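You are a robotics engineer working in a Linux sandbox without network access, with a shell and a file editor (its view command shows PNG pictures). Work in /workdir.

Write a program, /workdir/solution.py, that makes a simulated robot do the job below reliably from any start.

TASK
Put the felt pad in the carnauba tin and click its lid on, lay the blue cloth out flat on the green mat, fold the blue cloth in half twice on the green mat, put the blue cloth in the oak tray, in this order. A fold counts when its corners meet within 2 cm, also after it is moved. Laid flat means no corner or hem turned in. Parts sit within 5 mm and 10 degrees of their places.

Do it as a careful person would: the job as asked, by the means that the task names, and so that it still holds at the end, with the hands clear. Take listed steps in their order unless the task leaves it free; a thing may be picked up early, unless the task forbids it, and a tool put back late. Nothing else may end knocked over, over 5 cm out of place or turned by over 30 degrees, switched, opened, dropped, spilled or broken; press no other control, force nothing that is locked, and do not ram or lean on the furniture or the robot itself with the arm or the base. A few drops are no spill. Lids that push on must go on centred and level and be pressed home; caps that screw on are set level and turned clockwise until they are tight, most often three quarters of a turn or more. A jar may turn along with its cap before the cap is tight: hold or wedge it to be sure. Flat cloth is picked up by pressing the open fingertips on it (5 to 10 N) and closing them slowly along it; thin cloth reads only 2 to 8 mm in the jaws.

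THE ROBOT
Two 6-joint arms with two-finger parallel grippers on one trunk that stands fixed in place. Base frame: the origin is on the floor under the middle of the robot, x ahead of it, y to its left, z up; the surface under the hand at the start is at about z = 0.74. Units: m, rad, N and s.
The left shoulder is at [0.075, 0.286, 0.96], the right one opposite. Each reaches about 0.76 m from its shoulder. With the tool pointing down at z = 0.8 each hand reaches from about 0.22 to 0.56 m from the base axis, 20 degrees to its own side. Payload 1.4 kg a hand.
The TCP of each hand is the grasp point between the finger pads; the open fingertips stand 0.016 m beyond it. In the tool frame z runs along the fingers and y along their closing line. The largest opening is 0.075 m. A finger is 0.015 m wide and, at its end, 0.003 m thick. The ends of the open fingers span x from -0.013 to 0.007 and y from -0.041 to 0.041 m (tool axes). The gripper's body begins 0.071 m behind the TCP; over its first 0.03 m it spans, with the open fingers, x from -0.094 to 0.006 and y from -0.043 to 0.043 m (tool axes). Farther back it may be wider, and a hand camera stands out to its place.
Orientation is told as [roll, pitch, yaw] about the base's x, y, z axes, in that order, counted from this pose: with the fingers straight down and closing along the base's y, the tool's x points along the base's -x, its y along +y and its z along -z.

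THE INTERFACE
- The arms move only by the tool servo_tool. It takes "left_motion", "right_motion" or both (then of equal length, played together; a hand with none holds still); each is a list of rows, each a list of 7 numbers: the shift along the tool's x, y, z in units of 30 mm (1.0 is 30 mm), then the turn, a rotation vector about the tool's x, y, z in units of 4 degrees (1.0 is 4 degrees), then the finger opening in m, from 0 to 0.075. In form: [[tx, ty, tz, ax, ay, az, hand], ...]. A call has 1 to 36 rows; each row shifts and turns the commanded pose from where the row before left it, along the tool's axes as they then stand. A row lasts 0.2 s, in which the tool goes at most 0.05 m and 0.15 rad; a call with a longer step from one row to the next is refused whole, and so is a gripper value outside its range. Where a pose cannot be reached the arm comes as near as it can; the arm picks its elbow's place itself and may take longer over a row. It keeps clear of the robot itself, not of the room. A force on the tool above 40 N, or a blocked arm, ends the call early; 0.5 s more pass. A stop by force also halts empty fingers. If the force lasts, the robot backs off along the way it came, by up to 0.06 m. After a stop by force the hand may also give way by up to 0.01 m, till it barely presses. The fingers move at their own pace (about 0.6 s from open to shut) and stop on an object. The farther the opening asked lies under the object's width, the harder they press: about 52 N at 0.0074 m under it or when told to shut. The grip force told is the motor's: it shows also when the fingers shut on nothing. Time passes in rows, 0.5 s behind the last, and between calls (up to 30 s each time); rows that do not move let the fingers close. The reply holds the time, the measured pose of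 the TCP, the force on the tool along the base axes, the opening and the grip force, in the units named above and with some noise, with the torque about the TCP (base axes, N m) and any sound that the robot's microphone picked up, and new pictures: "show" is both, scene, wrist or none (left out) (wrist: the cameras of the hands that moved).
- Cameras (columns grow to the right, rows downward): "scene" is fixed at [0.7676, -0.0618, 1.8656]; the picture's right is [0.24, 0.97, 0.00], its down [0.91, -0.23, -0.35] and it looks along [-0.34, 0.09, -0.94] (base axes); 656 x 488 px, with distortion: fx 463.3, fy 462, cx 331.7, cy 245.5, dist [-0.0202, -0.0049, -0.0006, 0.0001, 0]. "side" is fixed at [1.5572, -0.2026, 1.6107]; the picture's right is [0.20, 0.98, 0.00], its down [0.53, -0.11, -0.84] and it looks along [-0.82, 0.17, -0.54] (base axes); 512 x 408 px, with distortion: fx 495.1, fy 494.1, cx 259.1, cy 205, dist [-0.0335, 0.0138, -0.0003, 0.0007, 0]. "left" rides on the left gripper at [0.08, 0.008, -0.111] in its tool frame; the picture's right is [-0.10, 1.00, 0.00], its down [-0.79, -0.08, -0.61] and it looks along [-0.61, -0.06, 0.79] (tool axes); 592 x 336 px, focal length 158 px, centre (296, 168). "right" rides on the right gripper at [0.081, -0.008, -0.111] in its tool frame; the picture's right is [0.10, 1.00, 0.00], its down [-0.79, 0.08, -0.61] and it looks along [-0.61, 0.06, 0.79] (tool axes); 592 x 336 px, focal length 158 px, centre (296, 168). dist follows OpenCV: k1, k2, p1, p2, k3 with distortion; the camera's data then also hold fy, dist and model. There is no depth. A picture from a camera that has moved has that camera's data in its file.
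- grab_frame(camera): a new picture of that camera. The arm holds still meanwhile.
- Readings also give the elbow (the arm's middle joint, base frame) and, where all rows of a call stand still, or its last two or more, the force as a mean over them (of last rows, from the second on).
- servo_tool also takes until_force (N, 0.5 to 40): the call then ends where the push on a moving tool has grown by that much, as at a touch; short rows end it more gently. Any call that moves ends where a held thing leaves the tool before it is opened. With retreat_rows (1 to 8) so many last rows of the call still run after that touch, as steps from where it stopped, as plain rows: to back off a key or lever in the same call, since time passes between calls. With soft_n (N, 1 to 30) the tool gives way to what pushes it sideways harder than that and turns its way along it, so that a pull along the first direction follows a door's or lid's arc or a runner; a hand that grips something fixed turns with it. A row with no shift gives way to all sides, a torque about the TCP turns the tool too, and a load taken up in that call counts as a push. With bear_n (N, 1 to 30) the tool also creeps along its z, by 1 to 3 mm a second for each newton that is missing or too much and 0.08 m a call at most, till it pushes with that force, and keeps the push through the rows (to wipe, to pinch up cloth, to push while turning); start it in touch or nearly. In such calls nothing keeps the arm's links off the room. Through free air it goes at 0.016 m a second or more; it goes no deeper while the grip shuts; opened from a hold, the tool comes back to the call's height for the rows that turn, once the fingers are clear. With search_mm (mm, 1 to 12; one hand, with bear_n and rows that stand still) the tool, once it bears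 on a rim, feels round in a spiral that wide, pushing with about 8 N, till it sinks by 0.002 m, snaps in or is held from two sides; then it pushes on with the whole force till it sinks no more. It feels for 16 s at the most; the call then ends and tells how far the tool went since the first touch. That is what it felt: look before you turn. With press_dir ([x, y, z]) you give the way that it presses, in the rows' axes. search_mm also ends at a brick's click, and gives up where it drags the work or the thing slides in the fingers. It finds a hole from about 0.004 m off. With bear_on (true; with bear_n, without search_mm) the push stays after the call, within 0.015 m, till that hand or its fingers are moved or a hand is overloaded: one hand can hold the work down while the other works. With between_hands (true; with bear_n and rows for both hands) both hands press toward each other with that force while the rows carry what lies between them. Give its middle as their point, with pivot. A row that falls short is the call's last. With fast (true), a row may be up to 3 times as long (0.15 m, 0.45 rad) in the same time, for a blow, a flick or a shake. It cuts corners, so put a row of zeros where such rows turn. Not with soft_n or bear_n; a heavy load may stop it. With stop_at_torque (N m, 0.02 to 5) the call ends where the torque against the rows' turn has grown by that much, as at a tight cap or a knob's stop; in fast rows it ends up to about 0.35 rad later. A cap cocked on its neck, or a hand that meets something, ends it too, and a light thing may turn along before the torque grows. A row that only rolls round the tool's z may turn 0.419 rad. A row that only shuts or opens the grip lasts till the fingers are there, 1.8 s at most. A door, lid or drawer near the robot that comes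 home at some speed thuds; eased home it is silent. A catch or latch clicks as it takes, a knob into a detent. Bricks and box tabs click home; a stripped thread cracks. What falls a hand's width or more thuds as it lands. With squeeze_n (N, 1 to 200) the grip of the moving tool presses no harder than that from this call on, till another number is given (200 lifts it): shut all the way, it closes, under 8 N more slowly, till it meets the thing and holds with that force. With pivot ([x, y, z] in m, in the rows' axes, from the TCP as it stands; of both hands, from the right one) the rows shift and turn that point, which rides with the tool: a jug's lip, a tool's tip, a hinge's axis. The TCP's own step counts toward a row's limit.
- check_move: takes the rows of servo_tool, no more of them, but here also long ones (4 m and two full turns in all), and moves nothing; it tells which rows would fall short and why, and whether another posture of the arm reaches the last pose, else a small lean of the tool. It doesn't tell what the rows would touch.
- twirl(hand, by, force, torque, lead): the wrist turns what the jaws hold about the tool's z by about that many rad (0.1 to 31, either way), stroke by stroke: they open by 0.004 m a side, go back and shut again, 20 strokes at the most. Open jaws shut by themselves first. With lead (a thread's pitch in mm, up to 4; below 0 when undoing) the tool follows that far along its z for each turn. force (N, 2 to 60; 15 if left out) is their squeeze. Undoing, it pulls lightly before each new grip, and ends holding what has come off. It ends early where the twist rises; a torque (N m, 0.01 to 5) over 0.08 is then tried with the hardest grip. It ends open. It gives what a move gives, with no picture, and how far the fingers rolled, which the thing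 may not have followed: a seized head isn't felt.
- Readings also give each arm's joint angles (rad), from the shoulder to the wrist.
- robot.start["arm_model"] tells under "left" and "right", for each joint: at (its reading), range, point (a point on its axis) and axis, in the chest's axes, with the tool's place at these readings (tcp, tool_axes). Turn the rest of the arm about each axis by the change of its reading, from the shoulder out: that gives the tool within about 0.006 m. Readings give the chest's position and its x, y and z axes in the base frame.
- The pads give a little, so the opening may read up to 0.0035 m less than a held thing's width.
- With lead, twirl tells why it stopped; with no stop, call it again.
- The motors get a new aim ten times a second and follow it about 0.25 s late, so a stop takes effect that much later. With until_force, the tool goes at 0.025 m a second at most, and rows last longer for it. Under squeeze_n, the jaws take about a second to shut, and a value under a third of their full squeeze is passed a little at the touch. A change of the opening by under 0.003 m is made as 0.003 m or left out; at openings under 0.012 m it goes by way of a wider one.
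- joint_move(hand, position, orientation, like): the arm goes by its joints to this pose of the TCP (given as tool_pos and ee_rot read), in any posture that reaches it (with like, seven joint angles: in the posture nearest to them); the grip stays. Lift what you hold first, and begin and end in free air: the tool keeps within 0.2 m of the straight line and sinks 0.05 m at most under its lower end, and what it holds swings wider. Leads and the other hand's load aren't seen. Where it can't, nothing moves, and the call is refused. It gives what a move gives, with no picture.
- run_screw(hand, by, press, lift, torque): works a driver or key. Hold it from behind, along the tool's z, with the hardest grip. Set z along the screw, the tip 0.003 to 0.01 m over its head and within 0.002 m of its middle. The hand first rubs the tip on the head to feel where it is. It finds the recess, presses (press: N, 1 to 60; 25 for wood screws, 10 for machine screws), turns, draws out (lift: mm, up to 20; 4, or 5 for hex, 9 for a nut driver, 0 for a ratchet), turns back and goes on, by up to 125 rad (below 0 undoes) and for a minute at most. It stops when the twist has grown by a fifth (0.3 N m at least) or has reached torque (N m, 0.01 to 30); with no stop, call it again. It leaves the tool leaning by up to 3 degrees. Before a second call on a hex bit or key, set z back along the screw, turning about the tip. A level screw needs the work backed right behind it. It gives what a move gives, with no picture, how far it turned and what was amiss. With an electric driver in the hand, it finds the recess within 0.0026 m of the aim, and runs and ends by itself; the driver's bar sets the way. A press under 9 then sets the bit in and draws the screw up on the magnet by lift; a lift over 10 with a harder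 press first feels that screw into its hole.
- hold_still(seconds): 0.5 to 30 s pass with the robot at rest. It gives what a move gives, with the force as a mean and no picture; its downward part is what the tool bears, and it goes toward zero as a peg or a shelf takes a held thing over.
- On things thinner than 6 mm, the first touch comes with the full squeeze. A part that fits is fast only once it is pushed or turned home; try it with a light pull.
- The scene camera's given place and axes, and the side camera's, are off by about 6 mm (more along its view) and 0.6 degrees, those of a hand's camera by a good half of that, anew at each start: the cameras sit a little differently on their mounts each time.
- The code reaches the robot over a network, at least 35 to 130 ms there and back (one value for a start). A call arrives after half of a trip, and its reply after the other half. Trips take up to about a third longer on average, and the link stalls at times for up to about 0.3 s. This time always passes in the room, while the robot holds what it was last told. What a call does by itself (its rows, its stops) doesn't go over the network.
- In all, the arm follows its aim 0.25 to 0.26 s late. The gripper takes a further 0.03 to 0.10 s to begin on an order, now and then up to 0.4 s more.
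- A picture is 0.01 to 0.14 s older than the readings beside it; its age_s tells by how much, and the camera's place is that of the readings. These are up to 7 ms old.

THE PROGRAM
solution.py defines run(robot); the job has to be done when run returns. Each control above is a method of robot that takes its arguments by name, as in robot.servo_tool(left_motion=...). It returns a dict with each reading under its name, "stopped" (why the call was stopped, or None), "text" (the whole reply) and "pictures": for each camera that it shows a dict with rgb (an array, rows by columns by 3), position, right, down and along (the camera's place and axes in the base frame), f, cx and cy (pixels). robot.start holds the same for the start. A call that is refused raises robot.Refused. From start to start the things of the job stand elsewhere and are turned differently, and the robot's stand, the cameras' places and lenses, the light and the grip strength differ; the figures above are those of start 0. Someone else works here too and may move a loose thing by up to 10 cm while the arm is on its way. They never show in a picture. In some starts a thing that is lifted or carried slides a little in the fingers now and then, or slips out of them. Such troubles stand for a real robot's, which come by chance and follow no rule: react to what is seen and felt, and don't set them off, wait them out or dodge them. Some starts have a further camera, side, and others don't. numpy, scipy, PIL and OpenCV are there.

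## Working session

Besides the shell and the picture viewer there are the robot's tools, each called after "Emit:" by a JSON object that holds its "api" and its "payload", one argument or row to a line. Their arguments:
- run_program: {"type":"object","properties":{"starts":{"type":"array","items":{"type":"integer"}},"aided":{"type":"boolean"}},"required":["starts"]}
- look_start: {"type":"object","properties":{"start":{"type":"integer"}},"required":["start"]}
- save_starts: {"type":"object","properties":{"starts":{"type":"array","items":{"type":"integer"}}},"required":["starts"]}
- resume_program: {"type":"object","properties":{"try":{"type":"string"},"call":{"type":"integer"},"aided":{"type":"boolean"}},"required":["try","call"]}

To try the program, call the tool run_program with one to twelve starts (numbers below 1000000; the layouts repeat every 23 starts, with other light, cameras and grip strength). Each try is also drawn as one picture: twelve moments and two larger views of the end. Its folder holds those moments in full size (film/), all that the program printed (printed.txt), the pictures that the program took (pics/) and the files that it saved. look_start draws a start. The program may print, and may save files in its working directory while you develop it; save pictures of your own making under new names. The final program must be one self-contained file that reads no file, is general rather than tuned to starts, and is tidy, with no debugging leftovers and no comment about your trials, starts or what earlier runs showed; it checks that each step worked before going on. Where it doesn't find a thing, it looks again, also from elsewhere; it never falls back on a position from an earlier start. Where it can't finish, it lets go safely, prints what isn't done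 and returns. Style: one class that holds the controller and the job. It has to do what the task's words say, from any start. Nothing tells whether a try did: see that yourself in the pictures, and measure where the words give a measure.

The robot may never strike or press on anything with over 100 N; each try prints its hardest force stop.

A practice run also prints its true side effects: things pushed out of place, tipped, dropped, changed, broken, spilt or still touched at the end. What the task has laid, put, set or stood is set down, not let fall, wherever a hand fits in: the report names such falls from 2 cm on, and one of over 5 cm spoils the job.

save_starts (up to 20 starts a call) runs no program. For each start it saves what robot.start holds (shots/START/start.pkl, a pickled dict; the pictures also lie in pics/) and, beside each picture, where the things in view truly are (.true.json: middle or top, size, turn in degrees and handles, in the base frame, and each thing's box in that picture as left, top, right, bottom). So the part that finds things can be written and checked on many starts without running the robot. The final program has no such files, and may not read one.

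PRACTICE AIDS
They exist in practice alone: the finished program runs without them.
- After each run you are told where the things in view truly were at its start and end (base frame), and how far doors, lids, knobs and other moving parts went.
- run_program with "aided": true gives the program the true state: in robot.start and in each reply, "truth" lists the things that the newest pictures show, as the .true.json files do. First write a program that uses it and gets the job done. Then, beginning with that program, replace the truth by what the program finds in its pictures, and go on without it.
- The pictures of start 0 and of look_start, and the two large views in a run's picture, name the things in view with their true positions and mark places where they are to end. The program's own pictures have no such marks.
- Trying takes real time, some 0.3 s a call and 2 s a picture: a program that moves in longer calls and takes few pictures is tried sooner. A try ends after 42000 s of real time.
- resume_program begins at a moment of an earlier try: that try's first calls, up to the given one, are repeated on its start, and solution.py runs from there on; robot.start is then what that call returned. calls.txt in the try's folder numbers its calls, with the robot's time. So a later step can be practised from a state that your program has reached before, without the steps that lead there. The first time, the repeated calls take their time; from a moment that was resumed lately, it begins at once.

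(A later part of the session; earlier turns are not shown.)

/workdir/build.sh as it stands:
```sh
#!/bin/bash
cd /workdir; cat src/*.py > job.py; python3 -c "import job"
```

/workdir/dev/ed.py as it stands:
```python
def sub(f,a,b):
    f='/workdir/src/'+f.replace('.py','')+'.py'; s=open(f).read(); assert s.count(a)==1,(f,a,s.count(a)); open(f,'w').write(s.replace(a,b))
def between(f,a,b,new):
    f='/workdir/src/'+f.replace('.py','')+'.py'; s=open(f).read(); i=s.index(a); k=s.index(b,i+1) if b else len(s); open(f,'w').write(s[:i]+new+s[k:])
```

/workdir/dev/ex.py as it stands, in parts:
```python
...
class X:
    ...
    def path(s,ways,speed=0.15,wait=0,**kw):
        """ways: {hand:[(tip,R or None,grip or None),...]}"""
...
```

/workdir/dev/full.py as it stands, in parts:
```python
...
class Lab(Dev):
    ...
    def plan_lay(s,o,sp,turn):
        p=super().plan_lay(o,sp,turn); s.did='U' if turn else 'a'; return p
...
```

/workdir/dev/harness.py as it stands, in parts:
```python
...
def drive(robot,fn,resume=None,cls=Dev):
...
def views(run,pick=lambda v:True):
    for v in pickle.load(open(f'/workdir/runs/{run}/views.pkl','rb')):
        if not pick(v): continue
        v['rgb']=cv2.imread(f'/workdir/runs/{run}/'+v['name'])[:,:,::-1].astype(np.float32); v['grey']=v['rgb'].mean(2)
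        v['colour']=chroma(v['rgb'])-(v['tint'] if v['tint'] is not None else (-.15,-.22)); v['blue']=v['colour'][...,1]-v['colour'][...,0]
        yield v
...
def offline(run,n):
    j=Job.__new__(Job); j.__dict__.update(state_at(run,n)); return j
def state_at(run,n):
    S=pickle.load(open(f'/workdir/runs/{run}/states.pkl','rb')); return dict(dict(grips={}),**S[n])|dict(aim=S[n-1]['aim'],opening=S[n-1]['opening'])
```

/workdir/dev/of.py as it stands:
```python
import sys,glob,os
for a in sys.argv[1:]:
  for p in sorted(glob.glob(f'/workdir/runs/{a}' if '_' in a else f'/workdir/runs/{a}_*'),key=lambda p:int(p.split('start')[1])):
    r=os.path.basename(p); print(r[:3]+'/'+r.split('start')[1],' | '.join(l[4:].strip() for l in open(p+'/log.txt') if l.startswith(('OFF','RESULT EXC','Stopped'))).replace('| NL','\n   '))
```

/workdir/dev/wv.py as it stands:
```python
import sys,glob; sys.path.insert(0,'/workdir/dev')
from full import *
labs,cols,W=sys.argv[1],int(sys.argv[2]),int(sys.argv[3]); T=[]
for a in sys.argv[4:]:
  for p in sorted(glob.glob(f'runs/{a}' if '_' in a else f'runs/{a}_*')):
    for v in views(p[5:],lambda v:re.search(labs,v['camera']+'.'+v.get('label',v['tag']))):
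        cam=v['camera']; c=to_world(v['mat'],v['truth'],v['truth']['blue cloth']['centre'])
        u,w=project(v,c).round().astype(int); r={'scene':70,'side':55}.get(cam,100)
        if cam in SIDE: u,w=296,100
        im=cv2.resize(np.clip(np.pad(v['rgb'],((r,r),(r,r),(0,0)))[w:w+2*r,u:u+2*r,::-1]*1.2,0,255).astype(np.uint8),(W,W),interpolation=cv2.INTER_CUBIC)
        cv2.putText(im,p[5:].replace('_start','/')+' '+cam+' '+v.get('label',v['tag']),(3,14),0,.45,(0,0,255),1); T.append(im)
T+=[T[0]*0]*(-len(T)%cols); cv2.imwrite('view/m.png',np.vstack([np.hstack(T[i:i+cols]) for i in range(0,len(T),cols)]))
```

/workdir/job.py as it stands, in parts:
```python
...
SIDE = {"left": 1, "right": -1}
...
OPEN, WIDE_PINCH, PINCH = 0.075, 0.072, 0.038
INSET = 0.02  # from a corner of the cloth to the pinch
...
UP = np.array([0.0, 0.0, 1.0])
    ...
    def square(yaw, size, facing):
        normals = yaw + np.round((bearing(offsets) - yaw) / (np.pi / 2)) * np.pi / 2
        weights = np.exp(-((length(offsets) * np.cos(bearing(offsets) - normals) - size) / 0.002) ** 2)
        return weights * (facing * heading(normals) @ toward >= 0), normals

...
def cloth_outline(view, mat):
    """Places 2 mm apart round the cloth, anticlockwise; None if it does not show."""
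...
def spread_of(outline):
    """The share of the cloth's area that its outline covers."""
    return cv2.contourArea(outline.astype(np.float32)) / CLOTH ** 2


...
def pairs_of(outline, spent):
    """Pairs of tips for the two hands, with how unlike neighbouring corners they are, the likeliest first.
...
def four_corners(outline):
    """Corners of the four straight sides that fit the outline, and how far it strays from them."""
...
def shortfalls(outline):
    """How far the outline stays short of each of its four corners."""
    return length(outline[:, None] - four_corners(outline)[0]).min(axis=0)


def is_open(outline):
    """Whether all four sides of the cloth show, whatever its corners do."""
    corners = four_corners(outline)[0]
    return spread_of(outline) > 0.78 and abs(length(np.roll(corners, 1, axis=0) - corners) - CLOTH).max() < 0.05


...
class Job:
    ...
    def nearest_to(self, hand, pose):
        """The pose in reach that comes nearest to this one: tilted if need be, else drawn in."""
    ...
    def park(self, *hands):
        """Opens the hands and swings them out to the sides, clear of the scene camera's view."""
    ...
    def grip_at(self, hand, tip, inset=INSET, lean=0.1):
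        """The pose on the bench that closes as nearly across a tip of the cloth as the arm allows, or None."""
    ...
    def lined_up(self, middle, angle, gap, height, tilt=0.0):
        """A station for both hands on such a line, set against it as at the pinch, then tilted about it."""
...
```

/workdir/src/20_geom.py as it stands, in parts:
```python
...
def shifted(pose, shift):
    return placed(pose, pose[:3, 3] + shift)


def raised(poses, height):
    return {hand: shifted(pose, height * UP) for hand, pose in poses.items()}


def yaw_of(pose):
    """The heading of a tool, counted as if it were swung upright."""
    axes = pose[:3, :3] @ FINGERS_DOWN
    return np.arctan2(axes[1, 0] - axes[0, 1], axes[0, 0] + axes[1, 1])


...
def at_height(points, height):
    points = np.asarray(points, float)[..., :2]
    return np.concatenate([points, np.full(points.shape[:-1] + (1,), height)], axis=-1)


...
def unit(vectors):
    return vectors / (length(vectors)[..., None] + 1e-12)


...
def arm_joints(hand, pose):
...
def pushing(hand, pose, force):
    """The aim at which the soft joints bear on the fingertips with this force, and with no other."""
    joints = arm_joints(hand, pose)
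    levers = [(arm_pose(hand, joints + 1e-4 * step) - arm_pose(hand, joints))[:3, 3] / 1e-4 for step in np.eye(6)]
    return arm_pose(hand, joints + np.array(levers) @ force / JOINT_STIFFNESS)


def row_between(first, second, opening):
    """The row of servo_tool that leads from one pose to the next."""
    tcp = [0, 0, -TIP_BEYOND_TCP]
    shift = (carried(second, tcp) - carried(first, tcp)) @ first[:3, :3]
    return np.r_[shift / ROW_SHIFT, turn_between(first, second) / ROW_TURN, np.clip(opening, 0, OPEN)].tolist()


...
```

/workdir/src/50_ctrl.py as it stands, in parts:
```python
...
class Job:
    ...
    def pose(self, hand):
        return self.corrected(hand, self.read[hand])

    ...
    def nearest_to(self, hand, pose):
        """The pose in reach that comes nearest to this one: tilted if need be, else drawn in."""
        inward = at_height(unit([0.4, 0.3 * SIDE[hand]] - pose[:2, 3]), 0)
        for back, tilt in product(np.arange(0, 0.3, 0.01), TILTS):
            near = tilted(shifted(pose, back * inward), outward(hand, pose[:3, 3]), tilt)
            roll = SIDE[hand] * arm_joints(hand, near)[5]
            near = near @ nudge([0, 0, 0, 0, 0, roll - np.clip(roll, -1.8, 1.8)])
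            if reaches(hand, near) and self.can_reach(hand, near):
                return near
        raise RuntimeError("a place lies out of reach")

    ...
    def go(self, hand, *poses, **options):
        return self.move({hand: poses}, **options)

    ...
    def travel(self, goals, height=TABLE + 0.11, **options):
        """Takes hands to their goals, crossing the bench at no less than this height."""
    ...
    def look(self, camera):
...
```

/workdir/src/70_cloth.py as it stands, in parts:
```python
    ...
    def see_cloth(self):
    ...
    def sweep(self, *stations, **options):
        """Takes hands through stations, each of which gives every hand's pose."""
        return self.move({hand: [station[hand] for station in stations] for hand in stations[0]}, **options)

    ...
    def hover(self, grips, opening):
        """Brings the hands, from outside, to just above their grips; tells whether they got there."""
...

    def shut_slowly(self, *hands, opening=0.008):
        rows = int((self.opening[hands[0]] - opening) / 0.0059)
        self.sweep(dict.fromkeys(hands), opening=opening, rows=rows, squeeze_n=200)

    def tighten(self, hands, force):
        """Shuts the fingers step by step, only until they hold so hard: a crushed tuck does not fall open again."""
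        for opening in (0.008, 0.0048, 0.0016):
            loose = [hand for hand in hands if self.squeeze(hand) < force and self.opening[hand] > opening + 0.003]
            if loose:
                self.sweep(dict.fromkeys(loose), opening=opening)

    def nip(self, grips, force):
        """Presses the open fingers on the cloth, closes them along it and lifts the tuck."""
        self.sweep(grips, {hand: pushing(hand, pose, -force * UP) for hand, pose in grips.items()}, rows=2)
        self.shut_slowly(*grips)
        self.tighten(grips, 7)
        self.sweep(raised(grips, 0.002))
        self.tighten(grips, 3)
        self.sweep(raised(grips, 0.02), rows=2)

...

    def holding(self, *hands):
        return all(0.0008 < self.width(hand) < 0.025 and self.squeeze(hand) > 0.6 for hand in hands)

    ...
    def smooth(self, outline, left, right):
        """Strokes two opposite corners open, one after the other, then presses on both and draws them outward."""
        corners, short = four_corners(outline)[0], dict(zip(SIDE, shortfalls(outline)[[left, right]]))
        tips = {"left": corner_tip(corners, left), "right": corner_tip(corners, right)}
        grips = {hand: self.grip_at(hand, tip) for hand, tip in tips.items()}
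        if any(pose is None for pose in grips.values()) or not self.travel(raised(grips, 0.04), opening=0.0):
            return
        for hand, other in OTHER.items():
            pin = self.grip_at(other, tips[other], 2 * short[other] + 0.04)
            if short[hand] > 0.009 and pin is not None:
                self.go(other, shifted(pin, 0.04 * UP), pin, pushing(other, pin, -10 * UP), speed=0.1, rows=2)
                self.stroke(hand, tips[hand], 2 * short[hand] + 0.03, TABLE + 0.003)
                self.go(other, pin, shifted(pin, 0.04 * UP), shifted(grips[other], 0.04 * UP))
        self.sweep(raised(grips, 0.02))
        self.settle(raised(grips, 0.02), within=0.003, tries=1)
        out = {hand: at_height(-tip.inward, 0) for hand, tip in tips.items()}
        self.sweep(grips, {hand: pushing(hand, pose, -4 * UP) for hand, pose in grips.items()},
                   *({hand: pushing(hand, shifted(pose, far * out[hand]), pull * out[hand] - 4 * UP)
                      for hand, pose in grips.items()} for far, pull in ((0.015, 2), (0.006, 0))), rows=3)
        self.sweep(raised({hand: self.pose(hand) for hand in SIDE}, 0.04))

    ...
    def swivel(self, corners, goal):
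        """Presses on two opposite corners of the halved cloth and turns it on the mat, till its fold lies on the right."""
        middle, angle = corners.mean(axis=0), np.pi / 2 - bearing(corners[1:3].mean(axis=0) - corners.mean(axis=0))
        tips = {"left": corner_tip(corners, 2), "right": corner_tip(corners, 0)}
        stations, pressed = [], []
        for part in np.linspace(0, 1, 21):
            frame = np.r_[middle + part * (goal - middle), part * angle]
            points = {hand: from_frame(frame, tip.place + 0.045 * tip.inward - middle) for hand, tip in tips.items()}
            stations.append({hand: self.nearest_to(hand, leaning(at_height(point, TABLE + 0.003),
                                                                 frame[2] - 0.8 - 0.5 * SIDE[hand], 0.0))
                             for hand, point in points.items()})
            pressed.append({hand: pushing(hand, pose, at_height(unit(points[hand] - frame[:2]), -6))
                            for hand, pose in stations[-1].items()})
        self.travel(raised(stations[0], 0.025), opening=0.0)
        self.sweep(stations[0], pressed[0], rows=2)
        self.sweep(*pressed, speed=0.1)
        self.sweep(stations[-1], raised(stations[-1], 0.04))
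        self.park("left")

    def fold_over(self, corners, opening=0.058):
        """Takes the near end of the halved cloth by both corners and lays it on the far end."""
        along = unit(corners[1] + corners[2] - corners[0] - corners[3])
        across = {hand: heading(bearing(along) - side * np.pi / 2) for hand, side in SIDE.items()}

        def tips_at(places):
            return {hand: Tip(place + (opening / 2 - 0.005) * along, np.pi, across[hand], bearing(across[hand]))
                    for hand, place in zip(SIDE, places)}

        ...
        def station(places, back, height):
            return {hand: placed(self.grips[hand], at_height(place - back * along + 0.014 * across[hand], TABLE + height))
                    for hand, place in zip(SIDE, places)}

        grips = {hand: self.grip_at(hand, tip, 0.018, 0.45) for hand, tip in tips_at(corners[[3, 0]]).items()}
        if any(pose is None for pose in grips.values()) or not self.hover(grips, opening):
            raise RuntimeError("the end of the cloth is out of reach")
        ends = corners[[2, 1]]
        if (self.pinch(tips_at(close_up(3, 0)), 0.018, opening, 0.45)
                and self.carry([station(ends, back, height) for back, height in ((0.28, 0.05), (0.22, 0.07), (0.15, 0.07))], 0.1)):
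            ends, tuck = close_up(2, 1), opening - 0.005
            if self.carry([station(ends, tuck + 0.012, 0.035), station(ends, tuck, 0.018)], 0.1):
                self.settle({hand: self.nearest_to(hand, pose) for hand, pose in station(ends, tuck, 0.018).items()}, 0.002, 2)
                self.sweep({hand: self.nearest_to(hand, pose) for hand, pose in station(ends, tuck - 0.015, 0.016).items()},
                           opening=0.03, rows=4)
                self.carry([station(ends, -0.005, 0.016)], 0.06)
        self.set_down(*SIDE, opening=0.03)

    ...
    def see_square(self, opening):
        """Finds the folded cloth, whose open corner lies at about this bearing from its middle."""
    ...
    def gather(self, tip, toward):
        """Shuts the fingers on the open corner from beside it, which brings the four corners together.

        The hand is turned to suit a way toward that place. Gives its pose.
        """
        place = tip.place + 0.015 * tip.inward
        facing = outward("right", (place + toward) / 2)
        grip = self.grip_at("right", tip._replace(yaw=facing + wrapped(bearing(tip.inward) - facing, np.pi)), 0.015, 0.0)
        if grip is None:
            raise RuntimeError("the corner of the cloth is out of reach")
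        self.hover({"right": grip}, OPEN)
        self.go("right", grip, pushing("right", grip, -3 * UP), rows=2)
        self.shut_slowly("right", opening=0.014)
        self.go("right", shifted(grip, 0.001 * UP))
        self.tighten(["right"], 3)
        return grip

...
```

View /workdir/view/m.png

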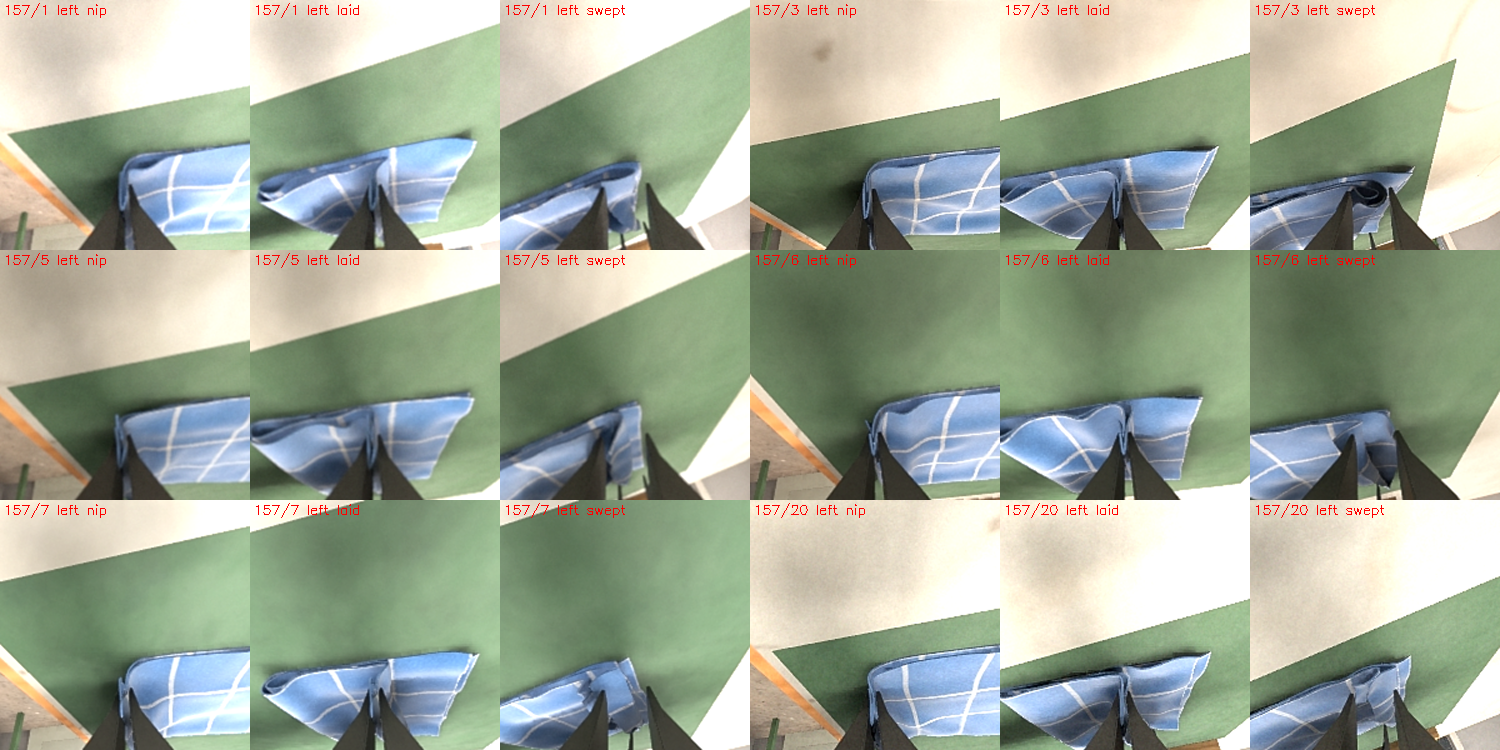

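```bash
cd /workdir; cp -r src src_old_157; cat > dev/t1.py <<'E'
import sys; sys.path.insert(0,'/workdir/dev')
from full import *
r='157_start16'
v=[v for v in views(r,lambda v:v['n']==193)][0]
j=offline(r,193); o=cloth_outline(v,v['mat'])
print(is_open(o),spread_of(o),shortfalls(o),four_corners(o))
for f,t,b in pairs_of(o,[])[:6]: print(round(f,3),t['left'].place,t['right'].place,b,[j.grip_at(h,t[h]) is not None for h in SIDE])
j=offline('157_start21',74)
for h in SIDE: print(yaw_of(j.grips[h]),arm_joints(h,j.aim[h]),arm_joints(h,j.read[h]))
E
python dev/t1.py; grep -n -A6 '^#192 ' runs/157_start16/log.txt | cut -c1-200; sed -n 193,200p runs/157_start16/calls.txt | cut -c1-200
```

```text
True 0.9374322402757344 [0.002 0.005 0.031 0.004] (array([[ 0.387, -0.252],
       [ 0.704, -0.227],
       [ 0.669,  0.096],
       [ 0.356,  0.052]]), np.float64(0.022314091897458702))
0.032 [0.36  0.051] [ 0.386 -0.254] True [True, True]
0.066 [0.634 0.087] [ 0.699 -0.226] False [True, True]
1.4709281727448167 [ 0.25  -0.385  1.739  1.423  1.519  1.562] [ 0.251 -0.382  1.737  1.418  1.506  1.566]
1.850980856812686 [-0.05  -0.096  1.61   1.53   0.638 -1.884] [-0.044 -0.099  1.617  1.536  0.633 -1.879]
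172:#192 t348+4.8 park l[0.179 0.548 0.976] F[ 0 -1  0] w74.9 g0 r[ 0.178 -0.55   0.979] F[ 0 -1  0] w74.9 g0 
173-OFF S22(../.58u)
174-#195 t354+6.2 hover l[0.628 0.067 0.791] F[-1  0  0] w38.1 g0 
175-#196 t355+0.9 sweep l[0.627 0.067 0.761] F[-4  2  0] w38.1 g0 
176-#197 t356+0.9 settle l[0.627 0.068 0.757] F[ 3 -2  1] w38.1 g0 
177-#198 t357+1.4 sweep l[0.626 0.066 0.744] F[ 1 -2  8] w38.1 g0 
178-#199 t360+2.7 sweep l[0.626 0.069 0.743] F[-2  0  8] w8.3 g0 
193 347.6 s grab_frame
194 348.0 s check_move
195 353.7 s servo_tool
196 354.6 s servo_tool
197 355.5 s servo_tool
198 356.9 s servo_tool
199 359.6 s servo_tool
200 360.9 s servo_tool
```

```bash
cd /workdir; cat > dev/t1.py <<'E'
import sys; sys.path.insert(0,'/workdir/dev')
from full import *
r='157_start16'
v=[v for v in views(r,lambda v:v['n']==193)][0]
j=offline(r,193); o=cloth_outline(v,v['mat'])
def ac(*st):
    for k,e in enumerate(st):
        for h in SIDE:
            try: p=j.nearest_to(h,e[h]); print(k,h,e[h][:3,3],'yaw %.2f'%yaw_of(e[h]),p[:3,3],arm_joints(h,p))
            except RuntimeError: print(k,h,'FAIL',e[h][:3,3],'yaw %.2f'%yaw_of(e[h]),arm_joints(h,e[h]))
    return False
j.arms_clear=ac; j.plan_lay(o,[],True)
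r='157_start21'
v=[v for v in views(r,lambda v:v['tag']=='H')][0]
j=offline(r,v['n']); o=cloth_outline(v,v['mat']); print(j.mat)
def ac2(*st): ac(*st); return True
j.arms_clear=ac2; tips,way=j.plan_lay(o,[],False); print(tips); ac(*[j.lined_up(p,np.pi/2,.36,h) for p,h in way])
E
python dev/t1.py
```

```text
0 left [0.376 0.038 0.82 ] yaw -0.69 [0.376 0.038 0.82 ] [0.692 0.699 1.445 0.897 1.571 0.006]
0 right [ 0.398 -0.239  0.82 ] yaw 0.88 [ 0.398 -0.239  0.82 ] [ 0.224  0.451  1.847  0.764  1.51  -0.649]
1 left [0.376 0.038 0.74 ] yaw -0.69 [0.376 0.038 0.74 ] [0.692 0.839 1.546 0.657 1.571 0.006]
1 right [ 0.398 -0.239  0.74 ] yaw 0.88 [ 0.398 -0.239  0.74 ] [ 0.224  0.629  1.943  0.49   1.51  -0.649]
2 left [0.36  0.017 1.06 ] yaw -0.71 [0.36  0.017 1.06 ] [0.754 0.447 0.884 1.43  1.574 0.043]
2 right [ 0.374 -0.225  1.06 ] yaw 0.85 [ 0.374 -0.225  1.06 ] [ 0.282  0.122  1.301  1.434  1.527 -0.568]
3 left [0.348 0.014 1.06 ] yaw -0.74 [0.348 0.014 1.06 ] [0.778 0.414 0.934 1.414 1.574 0.034]
3 right [ 0.354 -0.228  1.06 ] yaw 0.82 [ 0.354 -0.228  1.06 ] [ 0.288  0.047  1.383  1.425  1.53  -0.53 ]
4 left [0.336 0.012 1.06 ] yaw -0.77 [0.336 0.012 1.06 ] [0.804 0.38  0.983 1.399 1.574 0.036]
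4 right [ 0.336 -0.231  1.06 ] yaw 0.79 [ 0.336 -0.231  1.06 ] [ 0.294 -0.021  1.453  1.423  1.533 -0.499]
5 left [0.688 0.012 0.76 ] yaw -0.77 [0.688 0.012 0.76 ] [ 0.445  1.319  0.785  0.143  1.549 -0.327]
5 right [ 0.688 -0.231  0.76 ] yaw 0.79 [ 0.688 -0.231  0.76 ] [ 0.138  1.235  0.795  0.513  1.524 -0.658]
0 left [0.626 0.068 0.82 ] yaw 0.47 [0.626 0.068 0.82 ] [0.515 1.103 0.854 0.635 2.177 0.834]
0 right [ 0.684 -0.213  0.82 ] yaw -0.55 [ 0.684 -0.213  0.82 ] [0.25  1.122 0.839 0.535 2.103 0.629]
1 left [0.626 0.068 0.74 ] yaw 0.47 [0.626 0.068 0.74 ] [0.514 1.271 0.827 0.535 2.172 0.836]
1 right [ 0.684 -0.213  0.74 ] yaw -0.55 [ 0.684 -0.213  0.74 ] [0.249 1.293 0.802 0.442 2.099 0.63 ]
2 left [0.667 0.037 1.06 ] yaw 0.41 [0.667 0.037 1.06 ] [0.535 0.788 0.838 0.393 2.201 0.731]
2 right [ 0.703 -0.212  1.06 ] yaw -0.61 [ 0.703 -0.212  1.06 ] [0.264 0.774 0.811 0.484 2.182 0.651]
3 left [0.7   0.027 1.06 ] yaw 0.33 [0.7   0.027 1.06 ] [0.515 0.882 0.767 0.235 2.145 0.625]
3 right [ 0.715 -0.225  1.06 ] yaw -0.69 [ 0.715 -0.225  1.06 ] [0.249 0.789 0.837 0.393 2.225 0.705]
4 left [0.73  0.016 1.06 ] yaw 0.27 [0.73  0.016 1.06 ] [ 0.501  0.953  0.808 -0.075  2.102  0.542]
4 right [ 0.73  -0.236  1.06 ] yaw -0.75 [ 0.73  -0.236  1.06 ] [0.233 0.818 0.842 0.297 2.254 0.738]
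5 left [0.394 0.016 0.76 ] yaw 0.27 [0.394 0.016 0.76 ] [0.894 0.675 1.887 0.232 2.238 1.042]
5 right [ 0.394 -0.236  0.76 ] yaw -0.75 [ 0.394 -0.236  0.76 ] [0.459 0.427 2.366 0.013 2.289 1.084]
[ 0.508 -0.065 -0.007]
0 left [0.444 0.338 0.82 ] yaw 1.47 [0.444 0.338 0.82 ] [-0.162  0.558  1.678  0.879  1.667  1.307]
0 right [0.49  0.034 0.82 ] yaw 1.85 [0.49  0.034 0.82 ] [ 0.483  1.018  0.983  0.903  0.804 -1.287]
1 left [0.444 0.338 0.74 ] yaw 1.47 [0.444 0.338 0.74 ] [-0.162  0.718  1.774  0.623  1.667  1.307]
1 right [0.49  0.034 0.74 ] yaw 1.85 [0.49  0.034 0.74 ] [ 0.485  1.184  0.977  0.782  0.811 -1.286]
2 left [0.373 0.253 1.06 ] yaw 1.43 [0.373 0.253 1.06 ] [ 0.055 -0.003  1.457  1.44   1.648  1.484]
2 right [ 0.402 -0.018  1.06 ] yaw 1.81 [ 0.402 -0.018  1.06 ] [ 0.463  0.375  1.135  1.246  0.781 -1.241]
3 left [0.322 0.202 1.06 ] yaw 1.37 [0.322 0.202 1.06 ] [ 0.248 -0.151  1.595  1.464  1.645  1.617]
3 right [ 0.334 -0.07   1.06 ] yaw 1.75 [ 0.334 -0.07   1.06 ] [ 0.429  0.117  1.424  1.316  0.812 -1.217]
4 left [0.268 0.151 1.06 ] yaw 1.32 [0.268 0.151 1.06 ] [ 0.496 -0.285  1.711  1.462  1.634  1.799]
4 right [ 0.268 -0.121  1.06 ] yaw 1.70 [ 0.268 -0.121  1.06 ] [ 0.33  -0.258  1.795  1.288  0.767 -1.278]
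5 left [0.64  0.151 0.76 ] yaw 1.32 [0.64  0.151 0.76 ] [0.203 1.167 0.888 0.723 1.654 1.527]
5 right [ 0.64  -0.121  0.76 ] yaw 1.70 [ 0.64  -0.121  0.76 ] [ 0.117  1.167  1.066  0.428  0.707 -1.56 ]
{'left': Tip(place=array([0.446, 0.358]), angle=np.float64(1.2125423029542965), inward=array([-0.1  , -0.995]), yaw=None), 'right': Tip(place=array([0.498, 0.016]), angle=np.float64(0.9577426531675941), inward=array([-0.401,  0.916]), yaw=None)}
0 left [0.268 0.195 1.06 ] yaw 1.32 [0.268 0.195 1.06 ] [ 0.319 -0.396  1.793  1.436  1.624  1.648]
0 right [ 0.268 -0.165  1.06 ] yaw 1.70 [ 0.268 -0.165  1.06 ] [ 0.024 -0.468  2.028  1.282  0.568 -1.684]
1 left [0.37  0.195 1.008] yaw 1.32 [0.37  0.195 1.008] [0.244 0.142 1.487 1.432 1.664 1.565]
1 right [ 0.37  -0.165  1.008] yaw 1.70 [ 0.37  -0.165  1.008] [ 0.103  0.108  1.641  1.304  0.755 -1.608]
2 left [0.47  0.195 0.935] yaw 1.32 [0.47  0.195 0.935] [0.19  0.614 1.122 1.4   1.671 1.51 ]
2 right [ 0.47  -0.165  0.935] yaw 1.70 [ 0.47  -0.165  0.935] [ 0.085  0.55   1.331  1.228  0.773 -1.634]
3 left [0.59  0.195 0.785] yaw 1.32 [0.59  0.195 0.785] [0.145 1.072 0.916 0.983 1.662 1.467]
3 right [ 0.59  -0.165  0.785] yaw 1.70 [ 0.59  -0.165  0.785] [ 0.057  1.043  1.109  0.784  0.74  -1.67 ]
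4 left [0.64  0.195 0.747] yaw 1.32 [0.64  0.195 0.747] [0.131 1.191 0.876 0.743 1.655 1.454]
4 right [ 0.64  -0.165  0.747] yaw 1.70 [ 0.631 -0.17   0.747] [ 0.034  1.146  1.141  0.464  0.704 -1.686]
```

```bash
cd /workdir; cat > solution.py <<'E'
import sys; sys.path.insert(0,'/workdir/dev')
from full import *
def exp(j):
    r='157_start16'; st=state_at(r,193)
    for k in('errors','mat','spot','tray'): setattr(j,k,st[k])
    j.park()
    v=[v for v in views(r,lambda v:v['n']==193)][0]; o=cloth_outline(v,v['mat'])
    cm=j.robot.r.check_move
    def c(**k):
        try: x=cm(**k)
        except Exception as e: print('OFF REF',e); raise
        print('OFF',x['text'][:700]); return x
    j.robot.check_move=c
    return j.plan_lay(o,[],True) is None
def run(robot): drive(robot,exp,cls=Lab)
E
```

```text
(no output)
```

Emit:
{"api": "run_program", "payload": {
  "starts": [16],
  "aided": true
}}

```text
start 16: the program ran to its end; ended at 4 s after 2 calls; force stops 0; side effects: none; picture: runs/158_start16/film.png
truly, at the start (base frame, m): felt pad middle [0.563, -0.334, 0.757], turned -63.0 degrees; carnauba tin lid middle [0.472, -0.453, 0.765], turned -153.0 degrees; blue cloth middle [0.628, 0.244, 0.757], its own corners [[0.571, 0.268, 0.741], [0.553, 0.182, 0.758], [0.742, 0.267, 0.741], [0.665, 0.367, 0.741]], 27% lying open; green mat top [0.57, -0.13, 0.74], turned -90.0 degrees; oak tray top [0.591, -0.342, 0.748], turned -63.0 degrees; carnauba wax tin middle [0.43, -0.368, 0.769], turned -63.0 degrees; oak tray middle [0.554, -0.361, 0.756], turned -63.0 degrees
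truly, at the end (base frame, m): felt pad middle [0.563, -0.334, 0.757], turned -63.0 degrees; carnauba tin lid middle [0.472, -0.453, 0.765], turned -153.0 degrees; blue cloth middle [0.628, 0.244, 0.757], its own corners [[0.571, 0.268, 0.741], [0.553, 0.182, 0.758], [0.742, 0.267, 0.741], [0.665, 0.367, 0.741]], 27% lying open; green mat top [0.57, -0.13, 0.74], turned -90.0 degrees; oak tray top [0.591, -0.342, 0.748], turned -63.0 degrees; carnauba wax tin middle [0.43, -0.368, 0.769], turned -63.0 degrees
 real 3 cpu 0
```

```bash
cd /workdir; cat runs/158_start16/log.txt | cut -c1-900
```

```text
#1 t4+4.0 park l[0.179 0.549 0.983] F[ 0 -2  0] w74.9 g0 r[ 0.181 -0.55   0.978] F[ 0 -1  0] w74.9 g0 
OFF every row is in reach
RESULT False
```

```bash
cd /workdir/dev; cat ed.py; cat > /tmp/e.py <<'E'
from ed import *
sub('50_ctrl.py','inward = at_height(unit([0.4, 0.3 * SIDE[hand]] - pose[:2, 3]), 0)','inward = at_height(unit([0.4, 0.3 * SIDE[hand]] - pose[:2, 3]), 0.1)')
between('70_cloth.py','    def shut_slowly','    def tighten','''    def rake(self, grips, force, opening, drift=(0, 0)):
        """Presses the open fingers on the cloth and closes them slowly along it; gives where the hands end.

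        They move on with the drift (a unit vector) so that the leading finger stays in its place.
        """
        closing = self.opening[next(iter(grips))] - opening
        ends = {hand: shifted(pose, at_height(drift, 0) * closing / 2) for hand, pose in grips.items()}
        self.sweep(grips, pressed(grips, force), rows=2)
        self.sweep(pressed(ends, force), opening=opening, rows=int(closing / 0.0059), squeeze_n=200)
        return ends

''')
between('70_cloth.py','    def nip(','    def holding','''    def nip(self, grips, force, drift):
        """Rakes up a tuck of cloth and lifts it."""
        grips = self.rake(grips, force, 0.008, drift)
        self.tighten(grips, 7)
        self.sweep(raised(grips, 0.002))
        self.tighten(grips, 3)
        self.sweep(raised(grips, 0.02), rows=2)

    def pinch(self, tips, inset=INSET, opening=PINCH, lean=0.1, drift=(0, 0)):
        """Pinches the cloth up at each hand's tip, deeper and wider where that fails; tells whether all hold."""
        for more in (0.0, 0.005, 0.012):
            grips = {hand: self.grip_at(hand, tip, inset + more, lean) for hand, tip in tips.items()
                     if not (more and self.holding(hand))}
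            if not grips or any(pose is None for pose in grips.values()):
                break
            if not self.hover(grips, min(opening + 2 * more, WIDE_PINCH)):
                break
            self.nip(grips, 6.5 + 200 * more, drift)
        return self.holding(*tips)

''')
sub('70_cloth.py','''        self.go("right", grip, pushing("right", grip, -3 * UP), rows=2)
        self.shut_slowly("right", opening=0.014)
''','''        self.rake({"right": grip}, 3, 0.014)
''')
sub('70_cloth.py','self.sweep(grips, {hand: pushing(hand, pose, -4 * UP) for hand, pose in grips.items()},','self.sweep(grips, pressed(grips, 4),')
sub('70_cloth.py','stations, pressed = [], []','stations, bearing_down = [], []')
sub('70_cloth.py','            pressed.append({hand: pushing(hand, pose, at_height(unit(points[hand] - frame[:2]), -6))\n','            bearing_down.append({hand: pushing(hand, pose, at_height(unit(points[hand] - frame[:2]), -6))\n     ')
sub('70_cloth.py','stations[0], pressed[0], rows=2','stations[0], bearing_down[0], rows=2')
sub('70_cloth.py','self.sweep(*pressed, speed','self.sweep(*bearing_down, speed')
sub('20_geom.py','def row_between','''def pressed(poses, force):
    return {hand: pushing(hand, pose, -force * UP) for hand, pose in poses.items()}


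def row_between''')
sub('70_cloth.py','0.018, opening, 0.45)\n','0.018, opening, 0.45, along)\n')
sub('70_cloth.py','+ 0.014 * across[hand]','+ 0.018 * across[hand]')
sub('70_cloth.py','def fold_over(self, corners, opening=0.058)','def fold_over(self, corners, opening=0.042)')
E
python /tmp/e.py 2>&1 || PYTHONPATH=. python /tmp/e.py; cd ..; ./build.sh; grep -n "shut_slowly" -r src
cat > solution.py <<'E'
import sys; sys.path.insert(0,'/workdir/dev')
from full import *
def peek(j,tag):
    tip=j.square.tip; g=j.grip_at('left',tip._replace(yaw=-1.57),0,.45); j.travel({'left':shifted(g,[0,.025,.015])},opening=OPEN,rest=1); j.look('left','ar'); j.views[-1]['label']=tag; j.park()
def exp(j):
    o=j.see_cloth(); j.fold_over(four_corners(o)[0]); j.see_square(np.pi/4); peek(j,'rest')
def run(robot): drive(robot,exp,resume=('157_start5',132),cls=Lab)
E
```

```text
def sub(f,a,b):
    f='/workdir/src/'+f.replace('.py','')+'.py'; s=open(f).read(); assert s.count(a)==1,(f,a,s.count(a)); open(f,'w').write(s.replace(a,b))
def between(f,a,b,new):
    f='/workdir/src/'+f.replace('.py','')+'.py'; s=open(f).read(); i=s.index(a); k=s.index(b,i+1) if b else len(s); open(f,'w').write(s[:i]+new+s[k:])
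Traceback (most recent call last):
  File "/tmp/e.py", line 1, in <module>
    from ed import *
ModuleNotFoundError: No module named 'ed'
```

Emit:
{"api": "resume_program", "payload": {
  "try": "157_start5",
  "call": 132,
  "aided": true
}}

```text
start 5: the program ran to its end; ended at 309 s after 32 calls; force stops 0; side effects: none; picture: runs/159_start5/film.png
truly, at the start (base frame, m): felt pad middle [0.456, -0.479, 0.757], turned -21.0 degrees; carnauba tin lid middle [0.469, -0.628, 0.765], turned -111.0 degrees; blue cloth middle [0.556, 0.204, 0.76], its own corners [[0.527, 0.264, 0.741], [0.475, 0.183, 0.753], [0.625, 0.195, 0.741], [0.6, 0.32, 0.741]], 22% lying open; green mat top [0.52, -0.13, 0.74], turned -90.0 degrees; oak tray top [0.483, -0.466, 0.748], turned -21.0 degrees; carnauba wax tin middle [0.38, -0.594, 0.769], turned -21.0 degrees; oak tray middle [0.468, -0.505, 0.756], turned -21.0 degrees
truly, at the end (base frame, m): felt pad middle [0.497, -0.477, 0.757], turned -21.0 degrees; carnauba tin lid middle [0.51, -0.626, 0.765], turned -111.0 degrees; blue cloth middle [0.567, -0.039, 0.745], its own corners [[0.654, 0.03, 0.746], [0.653, 0.029, 0.741], [0.63, 0.025, 0.748], [0.647, 0.03, 0.757]], 26% lying open; green mat top [0.52, -0.13, 0.74], turned -90.0 degrees; oak tray top [0.524, -0.464, 0.748], turned -21.0 degrees; carnauba wax tin middle [0.421, -0.592, 0.769], turned -21.0 degrees; oak tray middle [0.509, -0.503, 0.756], turned -21.0 degrees
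 real 121 cpu 1
```

```bash
cd /workdir; python dev/of.py 159; python dev/wv.py 'left.(nip|laid|swept|rest)|scene.f2' 5 300 159
```

```text
159/5 nip [[-2,15,9],[-4,13,3]] | laid [[40,17],[40,18]] w10.4/27 w3.9/21 | swept [[5,22],[5,23]] | #161 ex saw 10 =25 [[1,1,5],[-6,0,16],[-23,-6,7]]
```

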